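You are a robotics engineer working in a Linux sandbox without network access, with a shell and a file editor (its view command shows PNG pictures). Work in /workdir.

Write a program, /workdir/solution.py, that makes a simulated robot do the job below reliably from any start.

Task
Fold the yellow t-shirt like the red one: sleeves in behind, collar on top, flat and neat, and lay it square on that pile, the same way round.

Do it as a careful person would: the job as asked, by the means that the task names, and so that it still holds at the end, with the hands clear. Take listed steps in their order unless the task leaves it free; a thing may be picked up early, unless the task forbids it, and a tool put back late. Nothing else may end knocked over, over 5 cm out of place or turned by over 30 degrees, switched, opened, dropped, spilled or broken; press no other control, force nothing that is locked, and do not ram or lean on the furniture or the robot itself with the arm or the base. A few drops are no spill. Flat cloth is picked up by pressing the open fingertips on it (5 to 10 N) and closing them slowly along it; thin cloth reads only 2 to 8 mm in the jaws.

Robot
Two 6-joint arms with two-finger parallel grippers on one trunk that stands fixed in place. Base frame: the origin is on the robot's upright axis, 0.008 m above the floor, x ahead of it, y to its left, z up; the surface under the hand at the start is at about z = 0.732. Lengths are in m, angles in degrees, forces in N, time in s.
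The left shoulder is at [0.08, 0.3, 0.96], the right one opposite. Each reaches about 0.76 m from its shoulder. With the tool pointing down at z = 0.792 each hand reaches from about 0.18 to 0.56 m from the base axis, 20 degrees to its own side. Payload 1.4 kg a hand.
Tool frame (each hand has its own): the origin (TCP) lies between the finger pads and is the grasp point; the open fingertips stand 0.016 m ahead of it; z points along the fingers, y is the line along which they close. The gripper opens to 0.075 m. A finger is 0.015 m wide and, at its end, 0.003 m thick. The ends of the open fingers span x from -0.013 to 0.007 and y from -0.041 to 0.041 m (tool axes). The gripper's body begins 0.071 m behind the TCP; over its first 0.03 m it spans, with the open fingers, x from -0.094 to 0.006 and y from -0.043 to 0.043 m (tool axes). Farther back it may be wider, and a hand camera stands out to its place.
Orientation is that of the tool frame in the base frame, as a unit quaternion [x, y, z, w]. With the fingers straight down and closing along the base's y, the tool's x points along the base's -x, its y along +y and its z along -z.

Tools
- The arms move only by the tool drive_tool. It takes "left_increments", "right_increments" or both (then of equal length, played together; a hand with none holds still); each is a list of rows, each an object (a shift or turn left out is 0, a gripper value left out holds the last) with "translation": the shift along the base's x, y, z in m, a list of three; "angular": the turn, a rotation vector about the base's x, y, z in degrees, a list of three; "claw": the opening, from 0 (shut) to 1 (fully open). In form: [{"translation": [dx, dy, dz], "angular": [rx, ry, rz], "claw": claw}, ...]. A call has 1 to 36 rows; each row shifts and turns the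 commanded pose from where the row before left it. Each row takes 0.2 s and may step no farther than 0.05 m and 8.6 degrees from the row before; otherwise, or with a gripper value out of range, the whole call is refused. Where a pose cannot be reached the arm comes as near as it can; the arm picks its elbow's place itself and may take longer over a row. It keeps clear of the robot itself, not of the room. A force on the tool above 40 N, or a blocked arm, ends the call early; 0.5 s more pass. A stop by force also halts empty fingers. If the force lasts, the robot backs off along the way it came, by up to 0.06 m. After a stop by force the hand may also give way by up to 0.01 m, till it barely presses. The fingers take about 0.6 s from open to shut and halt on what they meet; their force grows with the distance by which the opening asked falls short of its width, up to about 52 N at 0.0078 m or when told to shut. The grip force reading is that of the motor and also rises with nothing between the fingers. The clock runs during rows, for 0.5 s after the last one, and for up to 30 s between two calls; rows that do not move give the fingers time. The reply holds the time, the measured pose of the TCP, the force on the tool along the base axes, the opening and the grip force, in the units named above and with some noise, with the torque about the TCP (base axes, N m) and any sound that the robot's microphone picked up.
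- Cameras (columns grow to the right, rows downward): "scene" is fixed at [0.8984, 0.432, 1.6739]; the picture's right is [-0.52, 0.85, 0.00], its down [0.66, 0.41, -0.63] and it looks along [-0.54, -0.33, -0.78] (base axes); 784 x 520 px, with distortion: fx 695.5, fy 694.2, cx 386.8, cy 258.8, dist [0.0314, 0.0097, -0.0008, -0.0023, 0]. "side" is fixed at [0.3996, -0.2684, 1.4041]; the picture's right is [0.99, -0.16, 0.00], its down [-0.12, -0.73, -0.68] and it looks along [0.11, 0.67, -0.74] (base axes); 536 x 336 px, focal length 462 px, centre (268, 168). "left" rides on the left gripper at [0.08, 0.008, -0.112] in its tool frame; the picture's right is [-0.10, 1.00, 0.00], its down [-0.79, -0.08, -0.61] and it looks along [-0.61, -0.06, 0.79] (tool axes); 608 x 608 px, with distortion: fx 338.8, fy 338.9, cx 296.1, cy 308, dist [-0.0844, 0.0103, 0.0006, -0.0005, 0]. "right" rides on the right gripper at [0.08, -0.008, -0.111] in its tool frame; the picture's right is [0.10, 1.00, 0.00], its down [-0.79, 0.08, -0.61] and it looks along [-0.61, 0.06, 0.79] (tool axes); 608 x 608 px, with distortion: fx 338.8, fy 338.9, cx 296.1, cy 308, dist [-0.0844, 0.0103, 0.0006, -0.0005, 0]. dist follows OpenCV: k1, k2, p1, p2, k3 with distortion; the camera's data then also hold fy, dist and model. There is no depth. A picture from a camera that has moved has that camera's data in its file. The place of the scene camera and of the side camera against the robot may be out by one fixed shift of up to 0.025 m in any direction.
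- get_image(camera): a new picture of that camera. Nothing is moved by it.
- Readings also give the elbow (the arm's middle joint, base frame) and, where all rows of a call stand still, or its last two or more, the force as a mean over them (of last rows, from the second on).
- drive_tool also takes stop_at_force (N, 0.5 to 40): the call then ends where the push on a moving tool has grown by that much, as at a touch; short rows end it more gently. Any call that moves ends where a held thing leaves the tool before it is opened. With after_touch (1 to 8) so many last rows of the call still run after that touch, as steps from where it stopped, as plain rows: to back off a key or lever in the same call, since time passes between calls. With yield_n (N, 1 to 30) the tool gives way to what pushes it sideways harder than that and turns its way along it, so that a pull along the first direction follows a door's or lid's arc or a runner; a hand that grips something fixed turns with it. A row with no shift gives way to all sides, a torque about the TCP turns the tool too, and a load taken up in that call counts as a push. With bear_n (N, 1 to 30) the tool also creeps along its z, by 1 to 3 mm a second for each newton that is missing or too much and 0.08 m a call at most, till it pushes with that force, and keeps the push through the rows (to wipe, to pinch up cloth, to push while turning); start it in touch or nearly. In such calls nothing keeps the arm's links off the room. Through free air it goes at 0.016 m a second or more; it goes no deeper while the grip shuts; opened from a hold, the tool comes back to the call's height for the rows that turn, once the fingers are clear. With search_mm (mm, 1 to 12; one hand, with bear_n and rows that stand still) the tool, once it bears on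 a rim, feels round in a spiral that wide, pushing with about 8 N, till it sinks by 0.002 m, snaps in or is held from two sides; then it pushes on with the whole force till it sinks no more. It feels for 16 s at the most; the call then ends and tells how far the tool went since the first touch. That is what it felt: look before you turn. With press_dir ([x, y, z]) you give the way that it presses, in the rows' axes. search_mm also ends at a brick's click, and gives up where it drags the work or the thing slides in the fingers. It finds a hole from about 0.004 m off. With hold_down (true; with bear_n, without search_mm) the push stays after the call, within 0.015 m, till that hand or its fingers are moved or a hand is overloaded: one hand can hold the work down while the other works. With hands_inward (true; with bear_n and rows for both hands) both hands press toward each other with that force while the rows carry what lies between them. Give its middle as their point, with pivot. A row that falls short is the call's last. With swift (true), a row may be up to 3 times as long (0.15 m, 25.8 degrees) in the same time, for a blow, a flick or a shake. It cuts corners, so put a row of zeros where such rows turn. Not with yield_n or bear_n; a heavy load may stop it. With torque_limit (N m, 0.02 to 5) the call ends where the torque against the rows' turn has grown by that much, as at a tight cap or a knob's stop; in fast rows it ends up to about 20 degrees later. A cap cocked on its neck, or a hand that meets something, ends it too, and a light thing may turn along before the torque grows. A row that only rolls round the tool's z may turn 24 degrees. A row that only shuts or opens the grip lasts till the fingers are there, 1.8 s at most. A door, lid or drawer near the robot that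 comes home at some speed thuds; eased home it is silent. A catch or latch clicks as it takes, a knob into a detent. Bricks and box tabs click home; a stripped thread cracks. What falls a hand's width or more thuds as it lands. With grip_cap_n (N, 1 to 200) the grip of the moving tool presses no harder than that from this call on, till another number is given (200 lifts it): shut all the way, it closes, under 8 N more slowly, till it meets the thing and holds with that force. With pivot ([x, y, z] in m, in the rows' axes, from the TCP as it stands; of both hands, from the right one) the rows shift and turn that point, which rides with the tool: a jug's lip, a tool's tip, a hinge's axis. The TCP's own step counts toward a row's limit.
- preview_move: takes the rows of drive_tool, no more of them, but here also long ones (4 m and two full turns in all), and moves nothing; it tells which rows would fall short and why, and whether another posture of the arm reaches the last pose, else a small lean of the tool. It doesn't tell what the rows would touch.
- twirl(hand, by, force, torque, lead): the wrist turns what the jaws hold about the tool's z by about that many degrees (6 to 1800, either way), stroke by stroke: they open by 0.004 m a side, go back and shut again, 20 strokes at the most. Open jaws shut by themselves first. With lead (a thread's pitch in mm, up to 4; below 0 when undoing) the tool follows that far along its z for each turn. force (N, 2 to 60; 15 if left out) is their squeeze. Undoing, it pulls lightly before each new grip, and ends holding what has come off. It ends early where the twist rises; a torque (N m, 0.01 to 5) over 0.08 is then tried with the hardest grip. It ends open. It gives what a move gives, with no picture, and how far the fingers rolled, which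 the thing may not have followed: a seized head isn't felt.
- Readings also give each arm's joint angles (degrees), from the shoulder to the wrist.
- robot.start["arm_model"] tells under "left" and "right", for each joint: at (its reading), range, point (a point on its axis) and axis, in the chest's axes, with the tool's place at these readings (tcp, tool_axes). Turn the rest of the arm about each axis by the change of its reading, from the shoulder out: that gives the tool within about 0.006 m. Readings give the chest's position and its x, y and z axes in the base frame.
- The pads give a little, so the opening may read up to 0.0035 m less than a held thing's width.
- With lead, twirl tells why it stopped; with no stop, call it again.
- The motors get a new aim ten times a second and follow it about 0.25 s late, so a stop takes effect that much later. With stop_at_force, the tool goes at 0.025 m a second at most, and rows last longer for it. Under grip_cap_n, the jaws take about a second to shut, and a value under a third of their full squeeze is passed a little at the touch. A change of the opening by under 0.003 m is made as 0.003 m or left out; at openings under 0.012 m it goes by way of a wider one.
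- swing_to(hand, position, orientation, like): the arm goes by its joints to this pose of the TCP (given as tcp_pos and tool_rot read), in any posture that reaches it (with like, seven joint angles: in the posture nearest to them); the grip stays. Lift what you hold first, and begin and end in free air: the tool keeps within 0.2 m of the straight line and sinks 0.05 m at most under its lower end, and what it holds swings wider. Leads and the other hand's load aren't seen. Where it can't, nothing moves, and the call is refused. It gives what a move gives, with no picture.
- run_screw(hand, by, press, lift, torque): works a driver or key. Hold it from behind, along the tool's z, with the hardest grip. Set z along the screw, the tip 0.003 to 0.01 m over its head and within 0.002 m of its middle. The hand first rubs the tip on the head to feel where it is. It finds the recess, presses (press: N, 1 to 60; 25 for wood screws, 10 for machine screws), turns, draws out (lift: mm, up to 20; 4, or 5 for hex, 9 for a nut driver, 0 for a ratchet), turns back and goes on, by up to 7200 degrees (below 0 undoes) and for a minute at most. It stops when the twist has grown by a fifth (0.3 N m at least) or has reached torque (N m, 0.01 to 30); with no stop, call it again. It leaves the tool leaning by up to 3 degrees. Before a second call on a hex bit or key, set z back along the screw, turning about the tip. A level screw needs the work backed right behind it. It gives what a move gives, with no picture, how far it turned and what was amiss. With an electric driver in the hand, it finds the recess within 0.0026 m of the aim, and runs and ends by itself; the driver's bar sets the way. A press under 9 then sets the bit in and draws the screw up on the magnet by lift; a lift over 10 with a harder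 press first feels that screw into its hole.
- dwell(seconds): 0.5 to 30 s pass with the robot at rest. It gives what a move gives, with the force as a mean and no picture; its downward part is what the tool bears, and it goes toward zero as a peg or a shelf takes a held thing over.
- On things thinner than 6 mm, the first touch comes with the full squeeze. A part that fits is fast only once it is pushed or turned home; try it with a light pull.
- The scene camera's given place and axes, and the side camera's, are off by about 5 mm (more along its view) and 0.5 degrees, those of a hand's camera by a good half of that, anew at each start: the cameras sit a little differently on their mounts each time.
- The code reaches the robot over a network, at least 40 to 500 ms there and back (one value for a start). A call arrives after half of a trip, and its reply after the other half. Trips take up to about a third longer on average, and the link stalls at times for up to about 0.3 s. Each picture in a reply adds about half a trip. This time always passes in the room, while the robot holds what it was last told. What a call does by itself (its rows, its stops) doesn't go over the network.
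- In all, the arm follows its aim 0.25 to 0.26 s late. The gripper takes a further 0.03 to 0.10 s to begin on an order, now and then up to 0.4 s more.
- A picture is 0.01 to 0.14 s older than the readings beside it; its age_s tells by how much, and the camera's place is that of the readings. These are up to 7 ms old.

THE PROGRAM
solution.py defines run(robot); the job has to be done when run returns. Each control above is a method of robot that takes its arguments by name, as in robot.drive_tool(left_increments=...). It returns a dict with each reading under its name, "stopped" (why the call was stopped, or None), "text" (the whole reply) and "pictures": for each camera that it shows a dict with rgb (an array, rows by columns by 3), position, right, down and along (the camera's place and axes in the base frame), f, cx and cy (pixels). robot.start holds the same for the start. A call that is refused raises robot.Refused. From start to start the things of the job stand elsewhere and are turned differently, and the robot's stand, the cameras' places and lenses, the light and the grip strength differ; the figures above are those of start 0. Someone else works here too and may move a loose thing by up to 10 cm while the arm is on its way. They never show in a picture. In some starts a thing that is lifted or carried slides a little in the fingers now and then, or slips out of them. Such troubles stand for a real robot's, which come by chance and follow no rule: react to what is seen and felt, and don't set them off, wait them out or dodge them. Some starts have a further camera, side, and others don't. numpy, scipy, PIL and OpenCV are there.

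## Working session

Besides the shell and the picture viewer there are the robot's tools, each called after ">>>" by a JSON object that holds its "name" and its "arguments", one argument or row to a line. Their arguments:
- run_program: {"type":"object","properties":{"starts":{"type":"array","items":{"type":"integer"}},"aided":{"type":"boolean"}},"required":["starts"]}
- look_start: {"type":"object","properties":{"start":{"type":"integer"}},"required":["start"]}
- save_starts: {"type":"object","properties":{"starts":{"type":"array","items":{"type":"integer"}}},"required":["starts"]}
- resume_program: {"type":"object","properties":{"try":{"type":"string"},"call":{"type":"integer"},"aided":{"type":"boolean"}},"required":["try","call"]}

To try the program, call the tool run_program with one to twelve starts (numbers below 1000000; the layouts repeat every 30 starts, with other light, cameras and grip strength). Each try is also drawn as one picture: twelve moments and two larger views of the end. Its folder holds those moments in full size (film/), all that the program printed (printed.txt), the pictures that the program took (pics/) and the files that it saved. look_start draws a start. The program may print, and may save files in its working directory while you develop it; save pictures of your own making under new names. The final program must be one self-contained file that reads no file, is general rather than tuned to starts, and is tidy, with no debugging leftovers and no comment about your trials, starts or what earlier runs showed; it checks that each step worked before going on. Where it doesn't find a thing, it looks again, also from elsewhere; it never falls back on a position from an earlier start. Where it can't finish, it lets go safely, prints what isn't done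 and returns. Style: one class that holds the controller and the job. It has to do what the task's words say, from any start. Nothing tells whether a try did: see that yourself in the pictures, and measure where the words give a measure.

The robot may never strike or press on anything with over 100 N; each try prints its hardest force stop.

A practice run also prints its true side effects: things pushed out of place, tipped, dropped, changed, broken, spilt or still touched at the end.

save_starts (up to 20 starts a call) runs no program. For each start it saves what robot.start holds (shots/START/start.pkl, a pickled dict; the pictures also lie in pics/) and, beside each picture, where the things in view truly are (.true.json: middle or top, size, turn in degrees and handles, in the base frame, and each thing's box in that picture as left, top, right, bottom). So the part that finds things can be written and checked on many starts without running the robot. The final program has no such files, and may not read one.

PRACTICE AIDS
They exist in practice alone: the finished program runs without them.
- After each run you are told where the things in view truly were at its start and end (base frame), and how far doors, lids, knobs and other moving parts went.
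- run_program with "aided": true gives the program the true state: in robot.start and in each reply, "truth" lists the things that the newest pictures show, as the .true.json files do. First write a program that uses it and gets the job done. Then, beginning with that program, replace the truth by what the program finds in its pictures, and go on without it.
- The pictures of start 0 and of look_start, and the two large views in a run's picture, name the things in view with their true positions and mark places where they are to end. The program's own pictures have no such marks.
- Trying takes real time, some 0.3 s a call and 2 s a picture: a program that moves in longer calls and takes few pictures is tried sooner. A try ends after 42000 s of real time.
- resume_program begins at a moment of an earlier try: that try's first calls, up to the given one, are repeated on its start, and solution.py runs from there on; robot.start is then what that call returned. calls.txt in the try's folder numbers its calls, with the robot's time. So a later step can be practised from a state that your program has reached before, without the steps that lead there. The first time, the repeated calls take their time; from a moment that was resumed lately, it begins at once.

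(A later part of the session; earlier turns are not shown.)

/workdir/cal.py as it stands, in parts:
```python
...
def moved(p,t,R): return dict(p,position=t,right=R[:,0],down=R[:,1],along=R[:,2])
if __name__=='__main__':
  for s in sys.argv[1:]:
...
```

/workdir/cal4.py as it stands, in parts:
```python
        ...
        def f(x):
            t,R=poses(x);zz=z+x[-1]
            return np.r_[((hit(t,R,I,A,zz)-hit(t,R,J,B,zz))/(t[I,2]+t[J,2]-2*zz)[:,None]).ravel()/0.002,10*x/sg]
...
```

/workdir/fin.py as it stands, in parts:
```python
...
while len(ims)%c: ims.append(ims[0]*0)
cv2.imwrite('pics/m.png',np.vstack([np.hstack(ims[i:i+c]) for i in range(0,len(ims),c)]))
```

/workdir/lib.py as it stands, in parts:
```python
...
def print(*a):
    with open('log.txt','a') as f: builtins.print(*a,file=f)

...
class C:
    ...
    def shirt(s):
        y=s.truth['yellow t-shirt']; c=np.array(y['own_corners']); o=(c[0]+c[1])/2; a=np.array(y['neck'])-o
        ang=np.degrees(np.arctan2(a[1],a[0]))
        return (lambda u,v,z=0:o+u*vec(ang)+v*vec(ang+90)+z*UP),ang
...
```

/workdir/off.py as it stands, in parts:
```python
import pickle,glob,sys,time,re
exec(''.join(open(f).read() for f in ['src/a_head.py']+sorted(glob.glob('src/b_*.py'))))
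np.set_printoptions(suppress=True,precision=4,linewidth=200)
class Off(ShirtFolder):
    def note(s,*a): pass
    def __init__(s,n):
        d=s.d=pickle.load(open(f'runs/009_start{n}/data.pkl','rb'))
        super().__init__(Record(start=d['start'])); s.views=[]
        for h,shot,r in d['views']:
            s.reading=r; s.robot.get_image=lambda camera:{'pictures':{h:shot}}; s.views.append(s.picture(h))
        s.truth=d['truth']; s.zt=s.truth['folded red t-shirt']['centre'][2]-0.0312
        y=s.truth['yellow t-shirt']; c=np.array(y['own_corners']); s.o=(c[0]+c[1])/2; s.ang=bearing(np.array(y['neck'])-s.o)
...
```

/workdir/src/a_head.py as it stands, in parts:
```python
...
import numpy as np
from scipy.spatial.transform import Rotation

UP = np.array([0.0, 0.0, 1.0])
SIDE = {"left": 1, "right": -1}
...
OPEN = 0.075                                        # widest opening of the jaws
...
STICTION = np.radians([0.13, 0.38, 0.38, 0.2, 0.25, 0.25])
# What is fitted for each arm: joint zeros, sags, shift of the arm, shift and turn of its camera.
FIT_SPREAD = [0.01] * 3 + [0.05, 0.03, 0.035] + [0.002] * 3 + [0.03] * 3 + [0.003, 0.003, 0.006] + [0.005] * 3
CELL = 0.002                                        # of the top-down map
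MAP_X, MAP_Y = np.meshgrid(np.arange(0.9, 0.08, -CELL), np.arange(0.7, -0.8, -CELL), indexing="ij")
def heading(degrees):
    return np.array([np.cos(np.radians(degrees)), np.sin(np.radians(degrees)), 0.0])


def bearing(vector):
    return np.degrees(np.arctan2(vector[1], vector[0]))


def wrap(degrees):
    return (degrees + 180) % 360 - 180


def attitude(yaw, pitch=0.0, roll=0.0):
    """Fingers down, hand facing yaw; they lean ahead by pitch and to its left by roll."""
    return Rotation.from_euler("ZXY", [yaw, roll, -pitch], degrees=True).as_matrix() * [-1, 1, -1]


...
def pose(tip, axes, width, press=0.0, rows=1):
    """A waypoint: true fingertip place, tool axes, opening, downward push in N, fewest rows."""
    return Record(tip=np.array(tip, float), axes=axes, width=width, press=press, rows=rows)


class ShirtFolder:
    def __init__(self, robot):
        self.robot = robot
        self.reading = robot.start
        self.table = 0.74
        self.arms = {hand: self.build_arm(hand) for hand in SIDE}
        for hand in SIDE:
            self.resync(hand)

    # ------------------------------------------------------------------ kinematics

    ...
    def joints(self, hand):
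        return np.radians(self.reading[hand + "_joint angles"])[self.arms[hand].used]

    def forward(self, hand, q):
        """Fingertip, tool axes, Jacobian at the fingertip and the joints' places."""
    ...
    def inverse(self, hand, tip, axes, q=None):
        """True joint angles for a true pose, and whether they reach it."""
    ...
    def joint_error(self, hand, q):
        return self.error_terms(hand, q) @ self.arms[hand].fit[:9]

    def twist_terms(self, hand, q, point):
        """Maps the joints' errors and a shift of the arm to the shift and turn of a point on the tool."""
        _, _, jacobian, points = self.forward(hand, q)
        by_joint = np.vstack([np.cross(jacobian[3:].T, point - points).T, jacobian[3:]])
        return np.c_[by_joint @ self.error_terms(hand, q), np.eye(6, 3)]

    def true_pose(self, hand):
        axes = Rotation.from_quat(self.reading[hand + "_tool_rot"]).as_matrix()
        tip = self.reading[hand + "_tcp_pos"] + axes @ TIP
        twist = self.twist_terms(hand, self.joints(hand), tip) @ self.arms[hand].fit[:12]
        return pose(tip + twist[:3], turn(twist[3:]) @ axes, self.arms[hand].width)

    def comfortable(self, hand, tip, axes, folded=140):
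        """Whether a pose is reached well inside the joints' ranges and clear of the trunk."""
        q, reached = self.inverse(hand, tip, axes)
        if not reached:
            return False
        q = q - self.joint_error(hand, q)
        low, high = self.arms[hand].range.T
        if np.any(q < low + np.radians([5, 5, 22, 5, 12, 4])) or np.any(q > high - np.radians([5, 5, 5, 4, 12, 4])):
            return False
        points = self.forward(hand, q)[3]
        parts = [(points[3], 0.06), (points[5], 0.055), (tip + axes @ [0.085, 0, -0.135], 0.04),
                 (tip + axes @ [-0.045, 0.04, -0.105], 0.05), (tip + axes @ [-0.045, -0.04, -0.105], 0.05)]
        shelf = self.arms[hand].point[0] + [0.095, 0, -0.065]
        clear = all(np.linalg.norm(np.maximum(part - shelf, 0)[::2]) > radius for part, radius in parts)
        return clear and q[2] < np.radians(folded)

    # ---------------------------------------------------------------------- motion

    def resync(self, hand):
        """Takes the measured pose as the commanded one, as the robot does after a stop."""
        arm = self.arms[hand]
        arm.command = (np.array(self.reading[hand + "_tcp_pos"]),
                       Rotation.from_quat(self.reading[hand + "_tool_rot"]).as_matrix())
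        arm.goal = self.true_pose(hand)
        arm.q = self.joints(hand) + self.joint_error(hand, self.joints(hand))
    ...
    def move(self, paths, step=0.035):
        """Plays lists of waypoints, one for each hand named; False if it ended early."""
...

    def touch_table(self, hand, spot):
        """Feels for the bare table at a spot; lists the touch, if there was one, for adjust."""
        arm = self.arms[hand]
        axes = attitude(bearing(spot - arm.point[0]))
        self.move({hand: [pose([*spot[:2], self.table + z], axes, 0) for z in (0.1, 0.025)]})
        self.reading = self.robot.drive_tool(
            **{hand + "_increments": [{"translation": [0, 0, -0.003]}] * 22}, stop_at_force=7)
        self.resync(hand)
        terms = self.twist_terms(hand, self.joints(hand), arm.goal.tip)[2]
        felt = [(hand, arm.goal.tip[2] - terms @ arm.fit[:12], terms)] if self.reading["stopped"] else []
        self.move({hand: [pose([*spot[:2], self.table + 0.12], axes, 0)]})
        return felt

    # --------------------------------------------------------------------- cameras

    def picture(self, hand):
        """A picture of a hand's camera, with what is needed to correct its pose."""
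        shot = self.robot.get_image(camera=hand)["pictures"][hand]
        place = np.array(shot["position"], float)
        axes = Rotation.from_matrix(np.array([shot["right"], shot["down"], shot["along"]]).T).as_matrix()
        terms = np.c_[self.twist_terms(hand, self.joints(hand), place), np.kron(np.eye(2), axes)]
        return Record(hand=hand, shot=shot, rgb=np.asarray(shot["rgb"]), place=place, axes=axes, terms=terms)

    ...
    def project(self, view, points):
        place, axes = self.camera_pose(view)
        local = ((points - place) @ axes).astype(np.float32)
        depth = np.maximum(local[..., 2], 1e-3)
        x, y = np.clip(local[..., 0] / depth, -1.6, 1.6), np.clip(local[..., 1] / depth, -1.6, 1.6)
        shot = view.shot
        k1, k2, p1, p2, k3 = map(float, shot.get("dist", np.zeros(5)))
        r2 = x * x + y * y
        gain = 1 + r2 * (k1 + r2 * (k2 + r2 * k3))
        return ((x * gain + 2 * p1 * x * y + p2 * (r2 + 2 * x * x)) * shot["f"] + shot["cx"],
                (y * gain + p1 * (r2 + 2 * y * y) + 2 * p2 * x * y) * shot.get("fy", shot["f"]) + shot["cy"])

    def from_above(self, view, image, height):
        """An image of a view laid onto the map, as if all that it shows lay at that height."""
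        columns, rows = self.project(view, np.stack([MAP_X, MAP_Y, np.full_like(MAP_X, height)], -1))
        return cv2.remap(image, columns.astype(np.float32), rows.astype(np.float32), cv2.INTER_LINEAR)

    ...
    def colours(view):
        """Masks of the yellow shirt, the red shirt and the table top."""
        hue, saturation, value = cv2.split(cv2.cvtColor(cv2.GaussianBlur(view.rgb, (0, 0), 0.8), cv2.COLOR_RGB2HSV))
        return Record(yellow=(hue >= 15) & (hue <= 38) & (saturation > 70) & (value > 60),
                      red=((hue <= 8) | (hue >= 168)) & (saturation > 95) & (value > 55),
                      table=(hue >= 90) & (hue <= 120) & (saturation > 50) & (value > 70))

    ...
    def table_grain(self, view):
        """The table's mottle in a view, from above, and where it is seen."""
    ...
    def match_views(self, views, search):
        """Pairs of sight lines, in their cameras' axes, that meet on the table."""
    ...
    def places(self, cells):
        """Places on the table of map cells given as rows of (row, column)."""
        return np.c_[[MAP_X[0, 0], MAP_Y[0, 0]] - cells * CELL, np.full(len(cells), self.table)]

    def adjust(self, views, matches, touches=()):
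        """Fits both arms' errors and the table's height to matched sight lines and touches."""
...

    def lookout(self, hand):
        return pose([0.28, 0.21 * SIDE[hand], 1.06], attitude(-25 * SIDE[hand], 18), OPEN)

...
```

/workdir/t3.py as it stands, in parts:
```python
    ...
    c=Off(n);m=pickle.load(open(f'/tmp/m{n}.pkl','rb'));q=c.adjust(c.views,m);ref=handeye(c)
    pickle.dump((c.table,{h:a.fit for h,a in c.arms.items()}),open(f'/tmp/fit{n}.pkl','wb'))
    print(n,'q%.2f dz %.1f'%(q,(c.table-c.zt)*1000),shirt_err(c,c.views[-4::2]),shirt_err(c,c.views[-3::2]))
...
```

```bash
cd /workdir && tail -n +4 runs/010_start0/log.txt
```

```text
X -0.06 (0, 0, 0) 0.26 the arm would meet the robot's bod mine 0.28 [ 45  35 117  29  90  45]
X -0.06 (0, -15, 0) 0.16 the arm would meet the robot's bod mine 0.23 [ 52  34 124  31  78  51]
X -0.06 (0, 20, 0) 0.31 the arm would meet the robot's bod mine 0.33 [ 47  30 124  11 104  45]
X -0.06 (0, 0, -30) 0.36 joint 4 at its end (1 is at the sh mine 0.28 [ 44  70  55  77 111  48]
X -0.06 (0, 0, 30) 0.27 the arm would meet the robot's bod mine 0.28 [ 31  31 136  -3  65  34]
X -0.06 (90, 0, 0) 0.21 the arm would meet the robot's bod mine 0.25 [ 62  31 123  26  90 -28]
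X -0.06 (90, 30, 0) 0.21 the arm would meet the robot's bod mine 0.25 [ 51  18 151 -13  72 -35]
X -0.06 (90, 30, 15) 0.20 the arm would meet the robot's bod mine 0.22 [ 45  24 142   2  59 -38]
X -0.06 (-90, 0, 0) 0.36 joint 6 at its end (1 is at the sh mine 9.00 [ 33  38 111  31  90 118]
X -0.06 (-90, -20, 0) 0.34 joint 6 at its end (1 is at the sh mine 9.00 [ 26  34 128   9  72 118]
X -0.15 (0, 0, 0) 0.26 the arm would meet the robot's bod mine 0.28 [ 32  26 132  22  90  32]
X -0.15 (0, -15, 0) 0.16 the arm would meet the robot's bod mine 0.23 [ 39  26 140  26  81  38]
X -0.15 (0, 20, 0) 0.31 the arm would meet the robot's bod mine 0.33 [ 34  22 140   1 101  32]
X -0.15 (0, 0, -30) 0.27 the arm would meet the robot's bod mine 0.28 [ 44  45 107  50 111  48]
X -0.15 (0, 0, 30) 0.27 the arm would meet the robot's bod mine 0.28 [ 13  27 141   4  61  15]
X -0.15 (90, 0, 0) 0.21 the arm would meet the robot's bod mine 0.25 [ 52  21 142  17  90 -38]
X -0.15 (90, 30, 0) 0.21 the arm would meet the robot's bod mine 0.25 [ 32  10 163 -10  65 -54]
X -0.15 (90, 30, 15) 0.20 the arm would meet the robot's bod mine 0.22 [ 27  18 151   9  57 -59]
X -0.15 (-90, 0, 0) 0.26 joint 6 at its end (1 is at the sh mine 0.31 [ 29  18 146  16  90 118]
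X -0.15 (-90, -20, 0) 0.21 the arm would meet the robot's bod mine 0.25 [ 18  17 165  -8  71 109]
X -0.25 (0, 0, 0) 0.21 the arm would meet the robot's bod mine 0.15 [ 15   1 149  30  90  15]
X -0.25 (0, -15, 0) 0.18 the arm would meet the robot's bod mine 0.13 [ 14  12 143  40  87  13]
X -0.25 (0, 20, 0) 0.25 the arm would meet the robot's bod mine 0.31 [ 17 -11 160  12  96  16]
X -0.25 (0, 0, -30) 0.18 the arm would meet the robot's bod mine 0.16 [ 41  15 142  44 112  45]
X -0.25 (0, 0, 30) 0.20 the arm would meet the robot's bod mine 0.16 [-13   6 152  29  61 -15]
X -0.42 (0, 0, 0) 0.18 the arm would meet the robot's bod mine 0.15 [-37   2 149  30  90 -37]
X -0.42 (0, -15, 0) 0.17 the arm would meet the robot's bod mine 0.13 [-31  14 139  39  98 -31]
X -0.42 (0, 20, 0) 0.20 the arm would meet the robot's bod mine 0.31 [-46 -11 159  17  76 -44]
X -0.42 (0, 0, -30) 0.19 the arm would meet the robot's bod mine 0.16 [-10   1 158  15 120 -11]
X -0.42 (0, 0, 30) 0.18 the arm would meet the robot's bod mine 0.16 [-53  25 128  52  72 -57]
Y 0.27 0.735 (90, 0, 0) 20 0.01 every row is in reach
Y 0.27 0.735 (90, 15, 0) 20 0.01 every row is in reach
Y 0.27 0.735 (90, 30, 0) 20 0.01 every row is in reach
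Y 0.27 0.735 (90, 40, 0) 20 0.01 every row is in reach
Y 0.27 0.735 (60, 25, 0) 20 0.01 every row is in reach
Y 0.27 0.735 (-90, -20, 0) 11 0.10 joint 6 at its end (1 is at the sh
Y 0.27 0.735 (-90, 0, 0) 6 0.15 joint 6 at its end (1 is at the sh
Y 0.27 0.735 (0, 0, 0) 12 0.09 the arm would meet the other arm
Y 0.27 0.735 (0, 0, 20) 20 0.01 every row is in reach
Y 0.3 0.9 (90, 0, 0) 8 0.13 the arm would meet the other arm
Y 0.3 0.9 (90, 15, 0) 20 0.01 every row is in reach
Y 0.3 0.9 (90, 30, 0) 20 0.01 every row is in reach
Y 0.3 0.9 (90, 40, 0) 20 0.01 every row is in reach
Y 0.3 0.9 (60, 25, 0) 20 0.01 every row is in reach
Y 0.3 0.9 (-90, -20, 0) 13 0.08 joint 6 at its end (1 is at the sh
Y 0.3 0.9 (-90, 0, 0) 8 0.13 joint 6 at its end (1 is at the sh
Y 0.3 0.9 (0, 0, 0) 20 0.01 every row is in reach
Y 0.3 0.9 (0, 0, 20) 20 0.01 every row is in reach
Y 0.48 0.76 (90, 0, 0) 9 0.12 the arm would meet the other arm
Y 0.48 0.76 (90, 15, 0) 14 0.07 the arm would meet the other arm
Y 0.48 0.76 (90, 30, 0) 19 0.02 the arm would meet the other arm
Y 0.48 0.76 (90, 40, 0) 20 0.01 every row is in reach
Y 0.48 0.76 (60, 25, 0) 17 0.04 the arm would meet the other arm
Y 0.48 0.76 (-90, -20, 0) 20 0.01 every row is in reach
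Y 0.48 0.76 (-90, 0, 0) 17 0.04 the arm would meet the other arm
Y 0.48 0.76 (0, 0, 0) 18 0.03 the arm can't take that pose from 
Y 0.48 0.76 (0, 0, 20) 20 0.01 every row is in reach
[[-148.0, 173.0], [-88.0, 118.0], [2.0, 175.0], [-88.0, 88.0], [2.0, 178.0], [-118.0, 118.0]] [[0.06, -0.3, 0.919], [0.074, -0.286, 0.96], [0.138, -0.219, 1.207], [0.313, -0.039, 1.186], [0.341, -0.011, 1.112], [0.314, -0.039, 1.076]]
```

```bash
cd /workdir && cp cal4.py cal6.py && cat >> cal6.py <<'E'
    print('TOUCH',[float(round((q['r'][q['h']+'_tcp_pos'][2]+Rot.from_quat(q['r'][q['h']+'_tool_rot']).apply([-0.003,0,0.016])[2]+e[i,2]-z)*1000,1)) for i,q in enumerate(D) if q['kind']=='touch'])
E
python3 cal6.py | grep TOUCH
cat > t4.py <<'E'
from off import *
def load(n):
    c=Off(n);c.table,f=pickle.load(open(f'/tmp/fit{n}.pkl','rb'))
    for h in f:c.arms[h].fit=f[h]
    return c
if __name__=='__main__':
    c=load(18); ims=[]
    for k in [1,3,4,5,7,8,9,10]:
        for i in(0,1):
            v=c.views[2*k+i]; m=c.from_above(v,v.rgb,c.table)[...,::-1].copy(); m=cv2.resize(m,None,fx=.5,fy=.5,interpolation=cv2.INTER_AREA); cv2.putText(m,f'{k}{v.hand}',(4,16),0,.5,(255,255,255)); ims.append(m)
    cv2.imwrite('pics/m.png',np.vstack([np.hstack(ims[i:i+4]) for i in range(0,16,4)]))
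E
python3 t4.py
```

```text
TOUCH [-1.2, 4.7, -0.4, -0.1, -0.9, 4.0, 0.3, 1.0]
TOUCH [-0.7, 5.4, 0.7, 1.0, 0.9, 5.2, 2.0, 2.6]
TOUCH [-3.1, 1.8, -1.8, -2.0, -2.6, 2.5, -1.4, -1.4]
TOUCH [1.2, 6.9, 2.3, 4.3, 1.4, 54.4, 2.2, 2.7]
TOUCH [-0.5, 64.5, 0.2, 0.8, 0.3, 5.1, 1.7, 2.6]
```

View /workdir/pics/m.png

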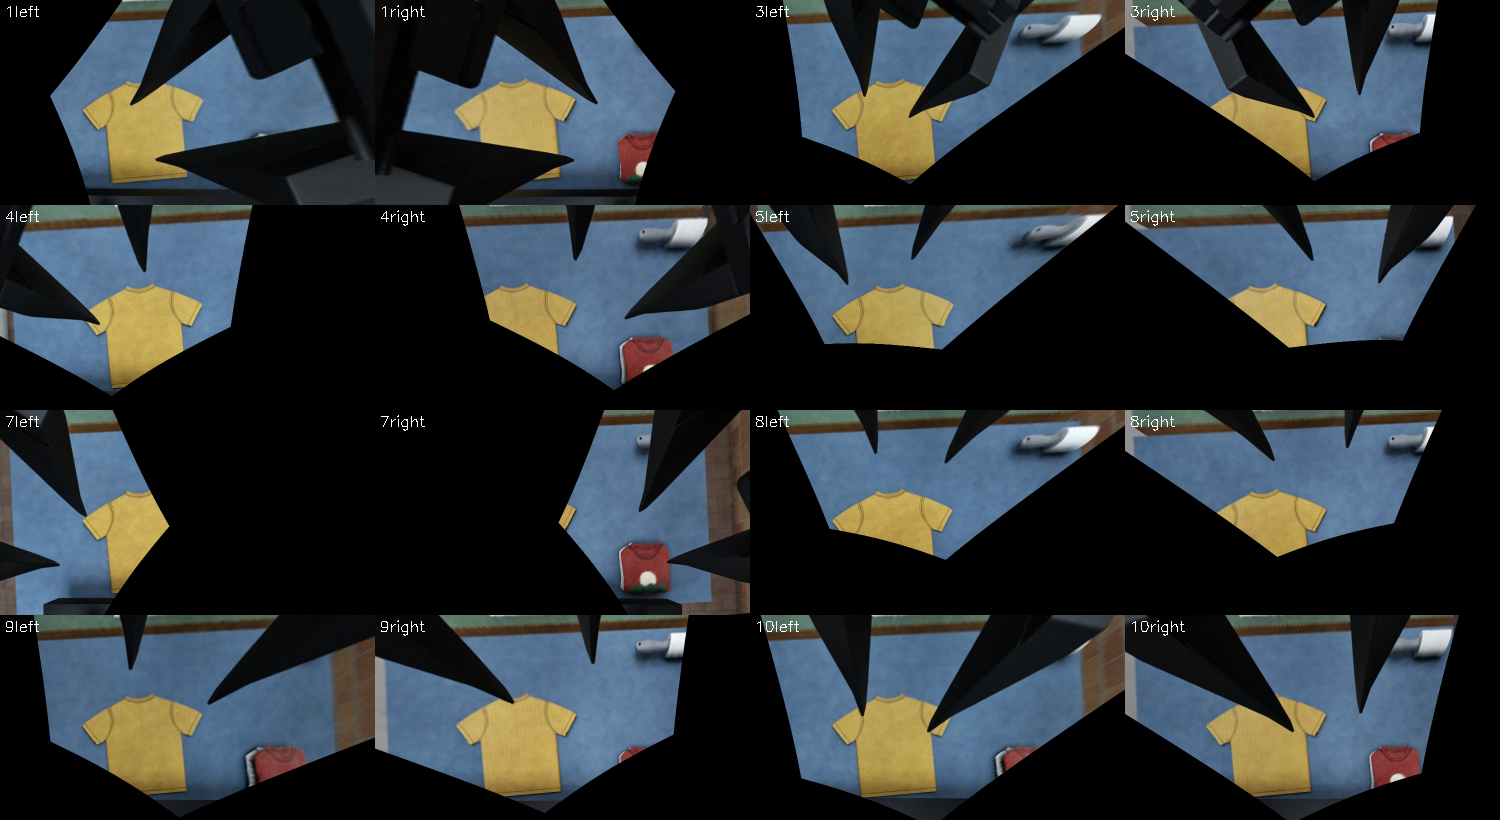

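```bash
cd /workdir && python3 - <<'E'
s=open('src/a_head.py').read()
def rep(a,b):
    global s
    assert s.count(a)==1,a
    s=s.replace(a,b)
rep('''

class ShirtFolder:''','''

def frame(origin, yaw):
    """A level frame: u runs along yaw (hem to collar), v to the left of it."""
    return Record(origin=np.array(origin, float), yaw=yaw, axes=np.array([heading(yaw), heading(yaw + 90), UP]))


def spot(within, u, v, z=0.0):
    return within.origin + np.array([u, v, z]) @ within.axes


def local(within, points):
    return ((points - within.origin) @ within.axes[:2].T).T


class ShirtFolder:''')
a=s.index('    def comfortable(');b=s.index('    # ---------------------------------------------------------------------- motion')
s=s[:a]+'''    def comfortable(self, hand, tip, axes):
        """Whether a pose is reached well inside the joints' ranges and clear of the trunk."""
        arm = self.arms[hand]
        if np.linalg.norm(tip - 0.18 * axes[:, 2] - arm.point[0]) > 0.57:
            return False
        q, reached = self.inverse(hand, tip, axes)
        q = q - self.joint_error(hand, q)
        low, high = arm.range.T + np.radians([[5, 5, 22, 5, 12, 4], [-5, -5, -12, -4, -12, -4]])
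        if not reached or np.any(q < low) or np.any(q > high):
            return False
        tip, axes = self.forward(hand, q)[:2]
        beyond = np.maximum(tip + HAND_BALLS[:, :3] @ axes.T - arm.point[0] - TRUNK_EDGE, 0)
        return bool(np.all(np.hypot(beyond[:, 0], beyond[:, 2]) > HAND_BALLS[:, 3]))

'''+s[b:]
rep('''# What is fitted''','''TRUNK_EDGE = np.array([0.095, 0.0, -0.065])         # its upper front edge, from an arm's first joint
HAND_BALLS = np.array([[0.085, 0, -0.135, 0.032], [-0.045, 0.02, -0.105, 0.04], [-0.045, -0.02, -0.105, 0.04],
                       [0, 0, -0.147, 0.06], [0, 0, -0.04, 0.032]])     # from the fingertips, with radius
# What is fitted''')
a=s.index('    def touch_table(');b=s.index('    # --------------------------------------------------------------------- cameras')
s=s[:a]+'''    def travel(self, goals):
        """Takes hands to poses through free air, their joints turning evenly."""
        paths = {}
        for hand, goal in goals.items():
            arm = self.arms[hand]
            paths[hand] = []
            for q in np.linspace(arm.q, self.inverse(hand, goal.tip, goal.axes)[0], 5)[1:-1]:
                tip, axes = self.forward(hand, q)[:2]
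                tip = tip + arm.fit[9:12]
                tip[2] = max(tip[2], min(arm.goal.tip[2], goal.tip[2]))
                paths[hand].append(pose(tip, axes, goal.width))
            paths[hand].append(goal)
        return self.move(paths, step=0.045)

    def rest(self):
        self.reading = self.robot.dwell(seconds=0.5)

    def touch_table(self, hand, place):
        """Feels for the bare table at a place; lists the touch, if there was one, for adjust."""
        arm = self.arms[hand]
        above = pose(place + 0.1 * UP, attitude(bearing(place - arm.point[0])), 0)
        self.travel({hand: above})
        self.move({hand: [pose(place + 0.02 * UP, above.axes, 0)]})
        self.reading = self.robot.drive_tool(
            **{hand + "_increments": [{"translation": [0, 0, -0.003]}] * 20}, stop_at_force=7)
        self.resync(hand)
        terms = self.twist_terms(hand, self.joints(hand), arm.goal.tip)[2]
        touched = self.reading["stopped"] and abs(arm.goal.tip[2] - self.table) < 0.012
        felt = [(hand, arm.goal.tip[2] - terms @ arm.fit[:12], terms)] if touched else []
        self.move({hand: [above]})
        return felt

'''+s[b:]
a=s.index('    def lookout(')
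s=s[:a]+'''    def look(self, x=0.28, y=0.21, z=1.06, yaw=-25, pitch=18, roll=0):
        """Pictures from both hands: the left one at this pose, the right one at its mirror image."""
        goals = {hand: pose([x, s * y, z], attitude(s * yaw, pitch, s * roll), OPEN) for hand, s in SIDE.items()}
        if not self.travel(goals):
            for hand, goal in goals.items():
                self.travel({hand: goal})
        self.rest()
        return [self.picture(hand) for hand in SIDE]

    def calibrate(self):
        """Finds how far the arms' readings are off, from the table's mottle in several views."""
        views = []
        for where in ((0.30, 0.30, 0.99, -65, 5, 0), (0.36, 0.17, 0.93, -20, 0, 10), (0.42, 0.13, 0.98, -10, 20, 0),
                      (0.42, 0.28, 0.92, 0, 15, -20), (0.30, 0.30, 0.98, 60, 0, 0), (0.30, 0.17, 0.98, 35, 10, -15),
                      (0.25, 0.20, 1.02, -15, 8, 0), ()):
            views += self.look(*where)
        for search in (28, 6):
            matches = self.match_views(views, search)
            self.adjust(views, matches)
        bare = np.max([self.table_grain(view)[1] for view in views], 0) > 0.95
        bare = self.places(np.argwhere(cv2.erode(bare.astype(np.uint8), np.ones((5, 5)))))
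        touches = []
        for hand, arm in self.arms.items():
            away = np.linalg.norm((bare - arm.point[0])[:, :2], axis=1)
            cost = np.abs(away - 0.38) + 0.1 * np.abs(bare[:, 1] - 0.2 * SIDE[hand]) + (bare[:, 0] < 0.29)
            touches += self.touch_table(hand, bare[cost.argmin()])
            self.step_aside(hand)
        quality = self.adjust(views, matches, touches)
        for hand, arm in self.arms.items():
            arm.goal = self.true_pose(hand)
        self.note("cal", quality, self.table, [t[1] for t in touches])
        return views

'''
rep("    def touch_table(",'''    def step_aside(self, hand):
        return self.travel({hand: pose([0.27, 0.36 * SIDE[hand], 1.04], attitude(-50 * SIDE[hand], 18), OPEN)})

    def touch_table(''')
rep("""        local = ((points - place) @ axes).astype(np.float32)
        depth = np.maximum(local[..., 2], 1e-3)
        x, y = np.clip(local[..., 0] / depth, -1.6, 1.6), np.clip(local[..., 1] / depth, -1.6, 1.6)""","""        seen = ((points - place) @ axes).astype(np.float32)
        depth = np.maximum(seen[..., 2], 1e-3)
        x, y = np.clip(seen[..., 0] / depth, -1.6, 1.6), np.clip(seen[..., 1] / depth, -1.6, 1.6)""")
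open('src/a_head.py','w').write(s)
E
cat > src/b_1vision.py <<'E'
    # -------------------------------------------------------------- finding things

    def patch(self, views, colour, height):
        """Map mask of the largest patch of a colour that lies so high above the table."""
        votes = 0
        for view in views:
            masks = self.colours(view)
            vote = getattr(masks, colour).astype(np.float32) - masks.table
            slant = 1 + ((MAP_X - view.place[0]) ** 2 + (MAP_Y - view.place[1]) ** 2) / (view.place[2] - self.table) ** 2
            votes = votes + self.from_above(view, vote, self.table + height) / slant ** 2
        mask = cv2.morphologyEx((votes > 0.02).astype(np.uint8), cv2.MORPH_OPEN, np.ones((3, 3)))
        outlines = cv2.findContours(mask, cv2.RETR_EXTERNAL, cv2.CHAIN_APPROX_NONE)[0]
        mask[:] = 0
        return cv2.drawContours(mask, [max(outlines, key=cv2.contourArea)], 0, 1, -1) if outlines else mask

    def rim(self, mask):
        return self.places(np.argwhere(mask > cv2.erode(mask, np.ones((3, 3)))))

    @staticmethod
    def on_map(image, points):
        """An image's values at places of the map."""
        cells = ([MAP_X[0, 0], MAP_Y[0, 0]] - points[:, :2]) / CELL
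        return map_coordinates(image.astype(np.float32), cells.T, order=1, mode="nearest")

    def measure_shirt(self, mask):
        """The open shirt's frame, from the middle of its hem, and its measures."""
        points = self.places(np.argwhere(mask))
        centre = points.mean(0)

        def symmetry(yaw):
            across = heading(yaw + 90)
            return self.on_map(mask, points[::7] - 2 * np.outer((points[::7] - centre) @ across, across)).mean()

        yaw = max(np.arange(-90, 90, 3), key=symmetry)
        yaw = max(yaw + np.arange(-2, 2.1, 0.25), key=symmetry)
        u, v = local(frame(centre, yaw), points)
        if u[np.abs(v).argmax()] < 0:
            yaw, u, v = wrap(yaw + 180), -u, -v
        hem = np.percentile(u, 0.2)
        u, v = u - hem, np.abs(v)
        half = np.percentile(v[u < 0.3 * u.max()], 99.5)
        cuff = np.array([[u[i], v[i]] for i in (np.argmax(v - u - (v < half + 0.02)), np.argmax(v + 0.3 * u))])
        return frame(centre + hem * heading(yaw), yaw), Record(length=u.max(), half=half, cuff=cuff,
                                                               symmetry=symmetry(yaw))

    def follow(self, shirt, known, mask):
        """The frame in which a known part of the outline, (u, v), best fits a mask, and the misfit."""
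        edge = mask > cv2.erode(mask, np.ones((3, 3)))
        away = np.minimum(cv2.distanceTransform((~edge).astype(np.uint8), cv2.DIST_L2, 5) * CELL, 0.012)
        found = []
        for yaw in shirt.yaw + np.arange(-40, 41, 2):
            cells = np.round(-known.T @ frame(shirt.origin, yaw).axes[:2, :2] / CELL).astype(int)
            corner = cells.min(0)
            stencil = np.zeros(cells.max(0) - corner + 1, np.float32)
            np.add.at(stencil, tuple((cells - corner).T), 1 / len(cells))
            misfit, _, at, _ = cv2.minMaxLoc(cv2.matchTemplate(away, stencil, cv2.TM_CCORR))
            found.append((misfit, *self.places(np.array([at[::-1] - corner]))[0, :2], yaw))
        start = np.array(min(found)[1:])

        def misfit(values):
            guess = frame([*values[:2], self.table], values[2])
            return self.on_map(away, guess.origin + known.T @ guess.axes[:2]).mean()

        best = minimize(misfit, start, method="Nelder-Mead",
                        options={"initial_simplex": start + np.eye(4, 3) * [CELL, CELL, 1], "maxiter": 50})
        return frame([*best.x[:2], self.table], best.x[2]), best.fun

    @staticmethod
    def box(points, yaw):
        """The tightest rectangle round points, turned within 45 degrees of yaw: middle frame and size."""
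        centre, _, angle = cv2.minAreaRect(points[:, :2].astype(np.float32))
        middle = frame([*centre, points[0, 2]], yaw + (angle - yaw + 45) % 90 - 45)
        return middle, np.ptp(local(middle, points), axis=1)

E
sed -i 's/^from scipy.spatial.transform import Rotation/from scipy.ndimage import map_coordinates\nfrom scipy.optimize import minimize\n&/' src/a_head.py
cat > t5.py <<'E'
from t4 import *
ims=[]
for n in STARTS:
    c=load(n);t=time.time(); m=c.patch(c.views[18:20],'yellow',0.003); f,sz=c.measure_shirt(m)
    k=local(f,c.rim(m));g,e=c.follow(f,k[:,k[1]>-.05],m)
    print(n,((f.origin-c.o)*1000).round(),round(f.yaw-c.ang,1),'%.3f %.3f %.3f'%(sz.length,sz.half,sz.symmetry),sz.cuff.ravel().round(3),((g.origin-f.origin)*1000).round(1),'%.1fs'%(time.time()-t))
    r=c.truth['folded red t-shirt'];F=frame(r['centre'],r['yaw']+90 if 'yaw' in r else 0)
    if n==0:print(r)
    U,V=np.meshgrid(np.arange(.14,-.14,-.001),np.arange(.14,-.14,-.001),indexing='ij');P=F.origin+U[...,None]*F.axes[0]+V[...,None]*F.axes[1];P[...,2]=c.table+0.035
    o=[cv2.remap(v.rgb,*[a.astype('f') for a in c.project(v,P)],cv2.INTER_LINEAR) for v in c.views[1::2]]
    im=max(o,key=lambda i:(i.max(2)>70).sum())[...,::-1].copy();cv2.rectangle(im,(50,40),(230,240),(0,255,255));ims.append(im)
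cv2.imwrite('pics/m.png',np.vstack([np.hstack(ims[i:i+4]) for i in range(0,12,4)]))
E
python3 t5.py
```

```text
0 [-2. -1. -4.] 0.4 0.396 0.151 0.995 [0.22  0.193 0.299 0.237] [0. 0. 0.] 0.1s
{'name': 'folded red t-shirt', 'centre': [0.531, -0.301, 0.763], 'size': [0.18, 0.199, 0.02], 'yaw': -64.0, 'tilt': 0, 'foot_top_z': [0.753, 0.773]}
2 [-0.  1. -2.] -0.2 0.395 0.152 0.995 [0.218 0.191 0.299 0.238] [-0.  0. -0.] 0.1s
3 [-1. -2. -2.] 0.0 0.396 0.150 0.994 [0.22  0.191 0.296 0.238] [-0.  0.  0.] 0.1s
5 [-3.  0. -3.] 0.1 0.397 0.151 0.991 [0.223 0.195 0.301 0.238] [-0. -0.  0.] 0.1s
6 [-0. -1. -2.] -0.5 0.399 0.152 0.994 [0.221 0.194 0.3   0.238] [ 0. -0.  0.] 0.1s
7 [-0.  1. -2.] -0.3 0.395 0.151 0.988 [0.221 0.194 0.299 0.237] [-0. -0.  0.] 0.1s
8 [-1. -1. -4.] 0.1 0.398 0.151 0.995 [0.222 0.194 0.298 0.238] [-0.  0. -0.] 0.1s
11 [-1.  0. -2.] -0.1 0.397 0.152 0.991 [0.22  0.194 0.299 0.238] [ 0. -0. -0.] 0.1s
12 [-0. -0. -1.] 0.0 0.395 0.151 0.994 [0.217 0.189 0.298 0.237] [ 0.  0. -0.] 0.1s
15 [-2.  0. -3.] -0.1 0.396 0.153 0.995 [0.221 0.195 0.299 0.239] [-0.  0. -0.] 0.1s
16 [-2.  1. -3.] -0.0 0.398 0.152 0.994 [0.221 0.192 0.296 0.239] [-0.  0. -0.] 0.1s
18 [-1. -0. -1.] -0.1 0.396 0.150 0.979 [0.218 0.193 0.299 0.24 ] [0. 0. 0.] 0.1s
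```

View /workdir/pics/m.png

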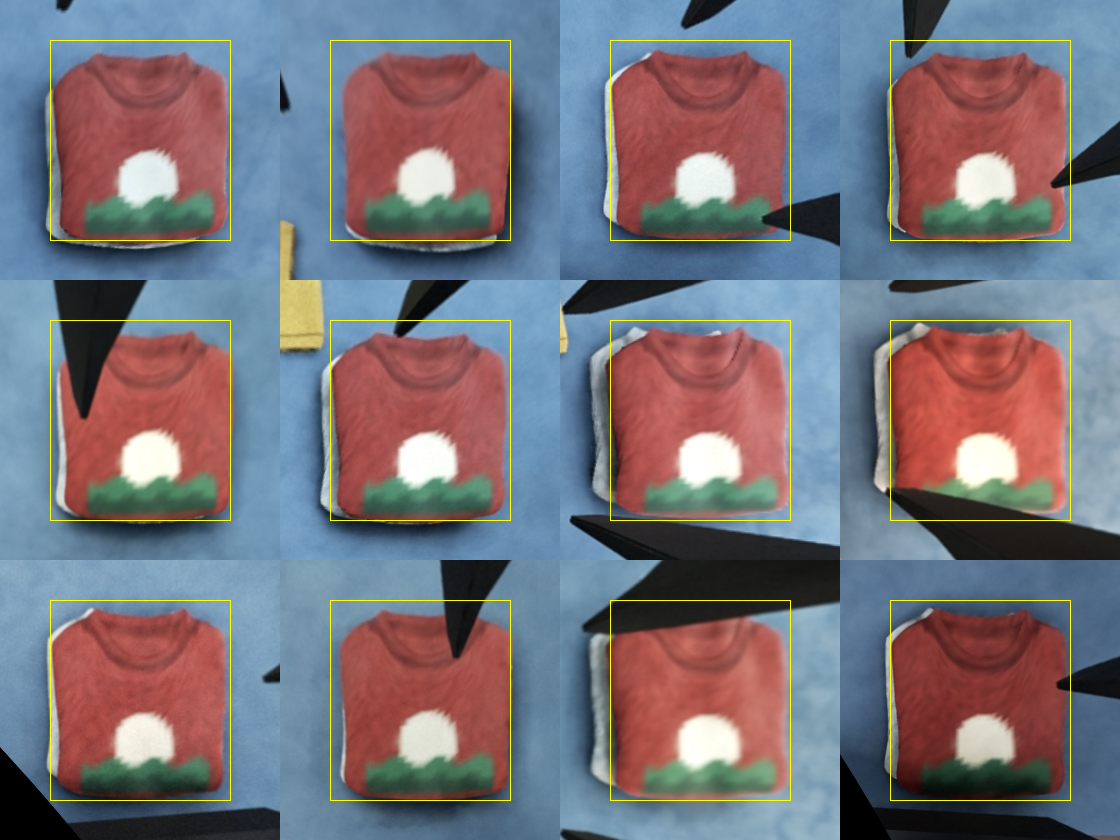

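```bash
cd /workdir && ls src && wc -l src/*
```

```text
a_head.py
b_1vision.py
dev.py
  410 src/a_head.py
   74 src/b_1vision.py
   47 src/dev.py
  531 total
```

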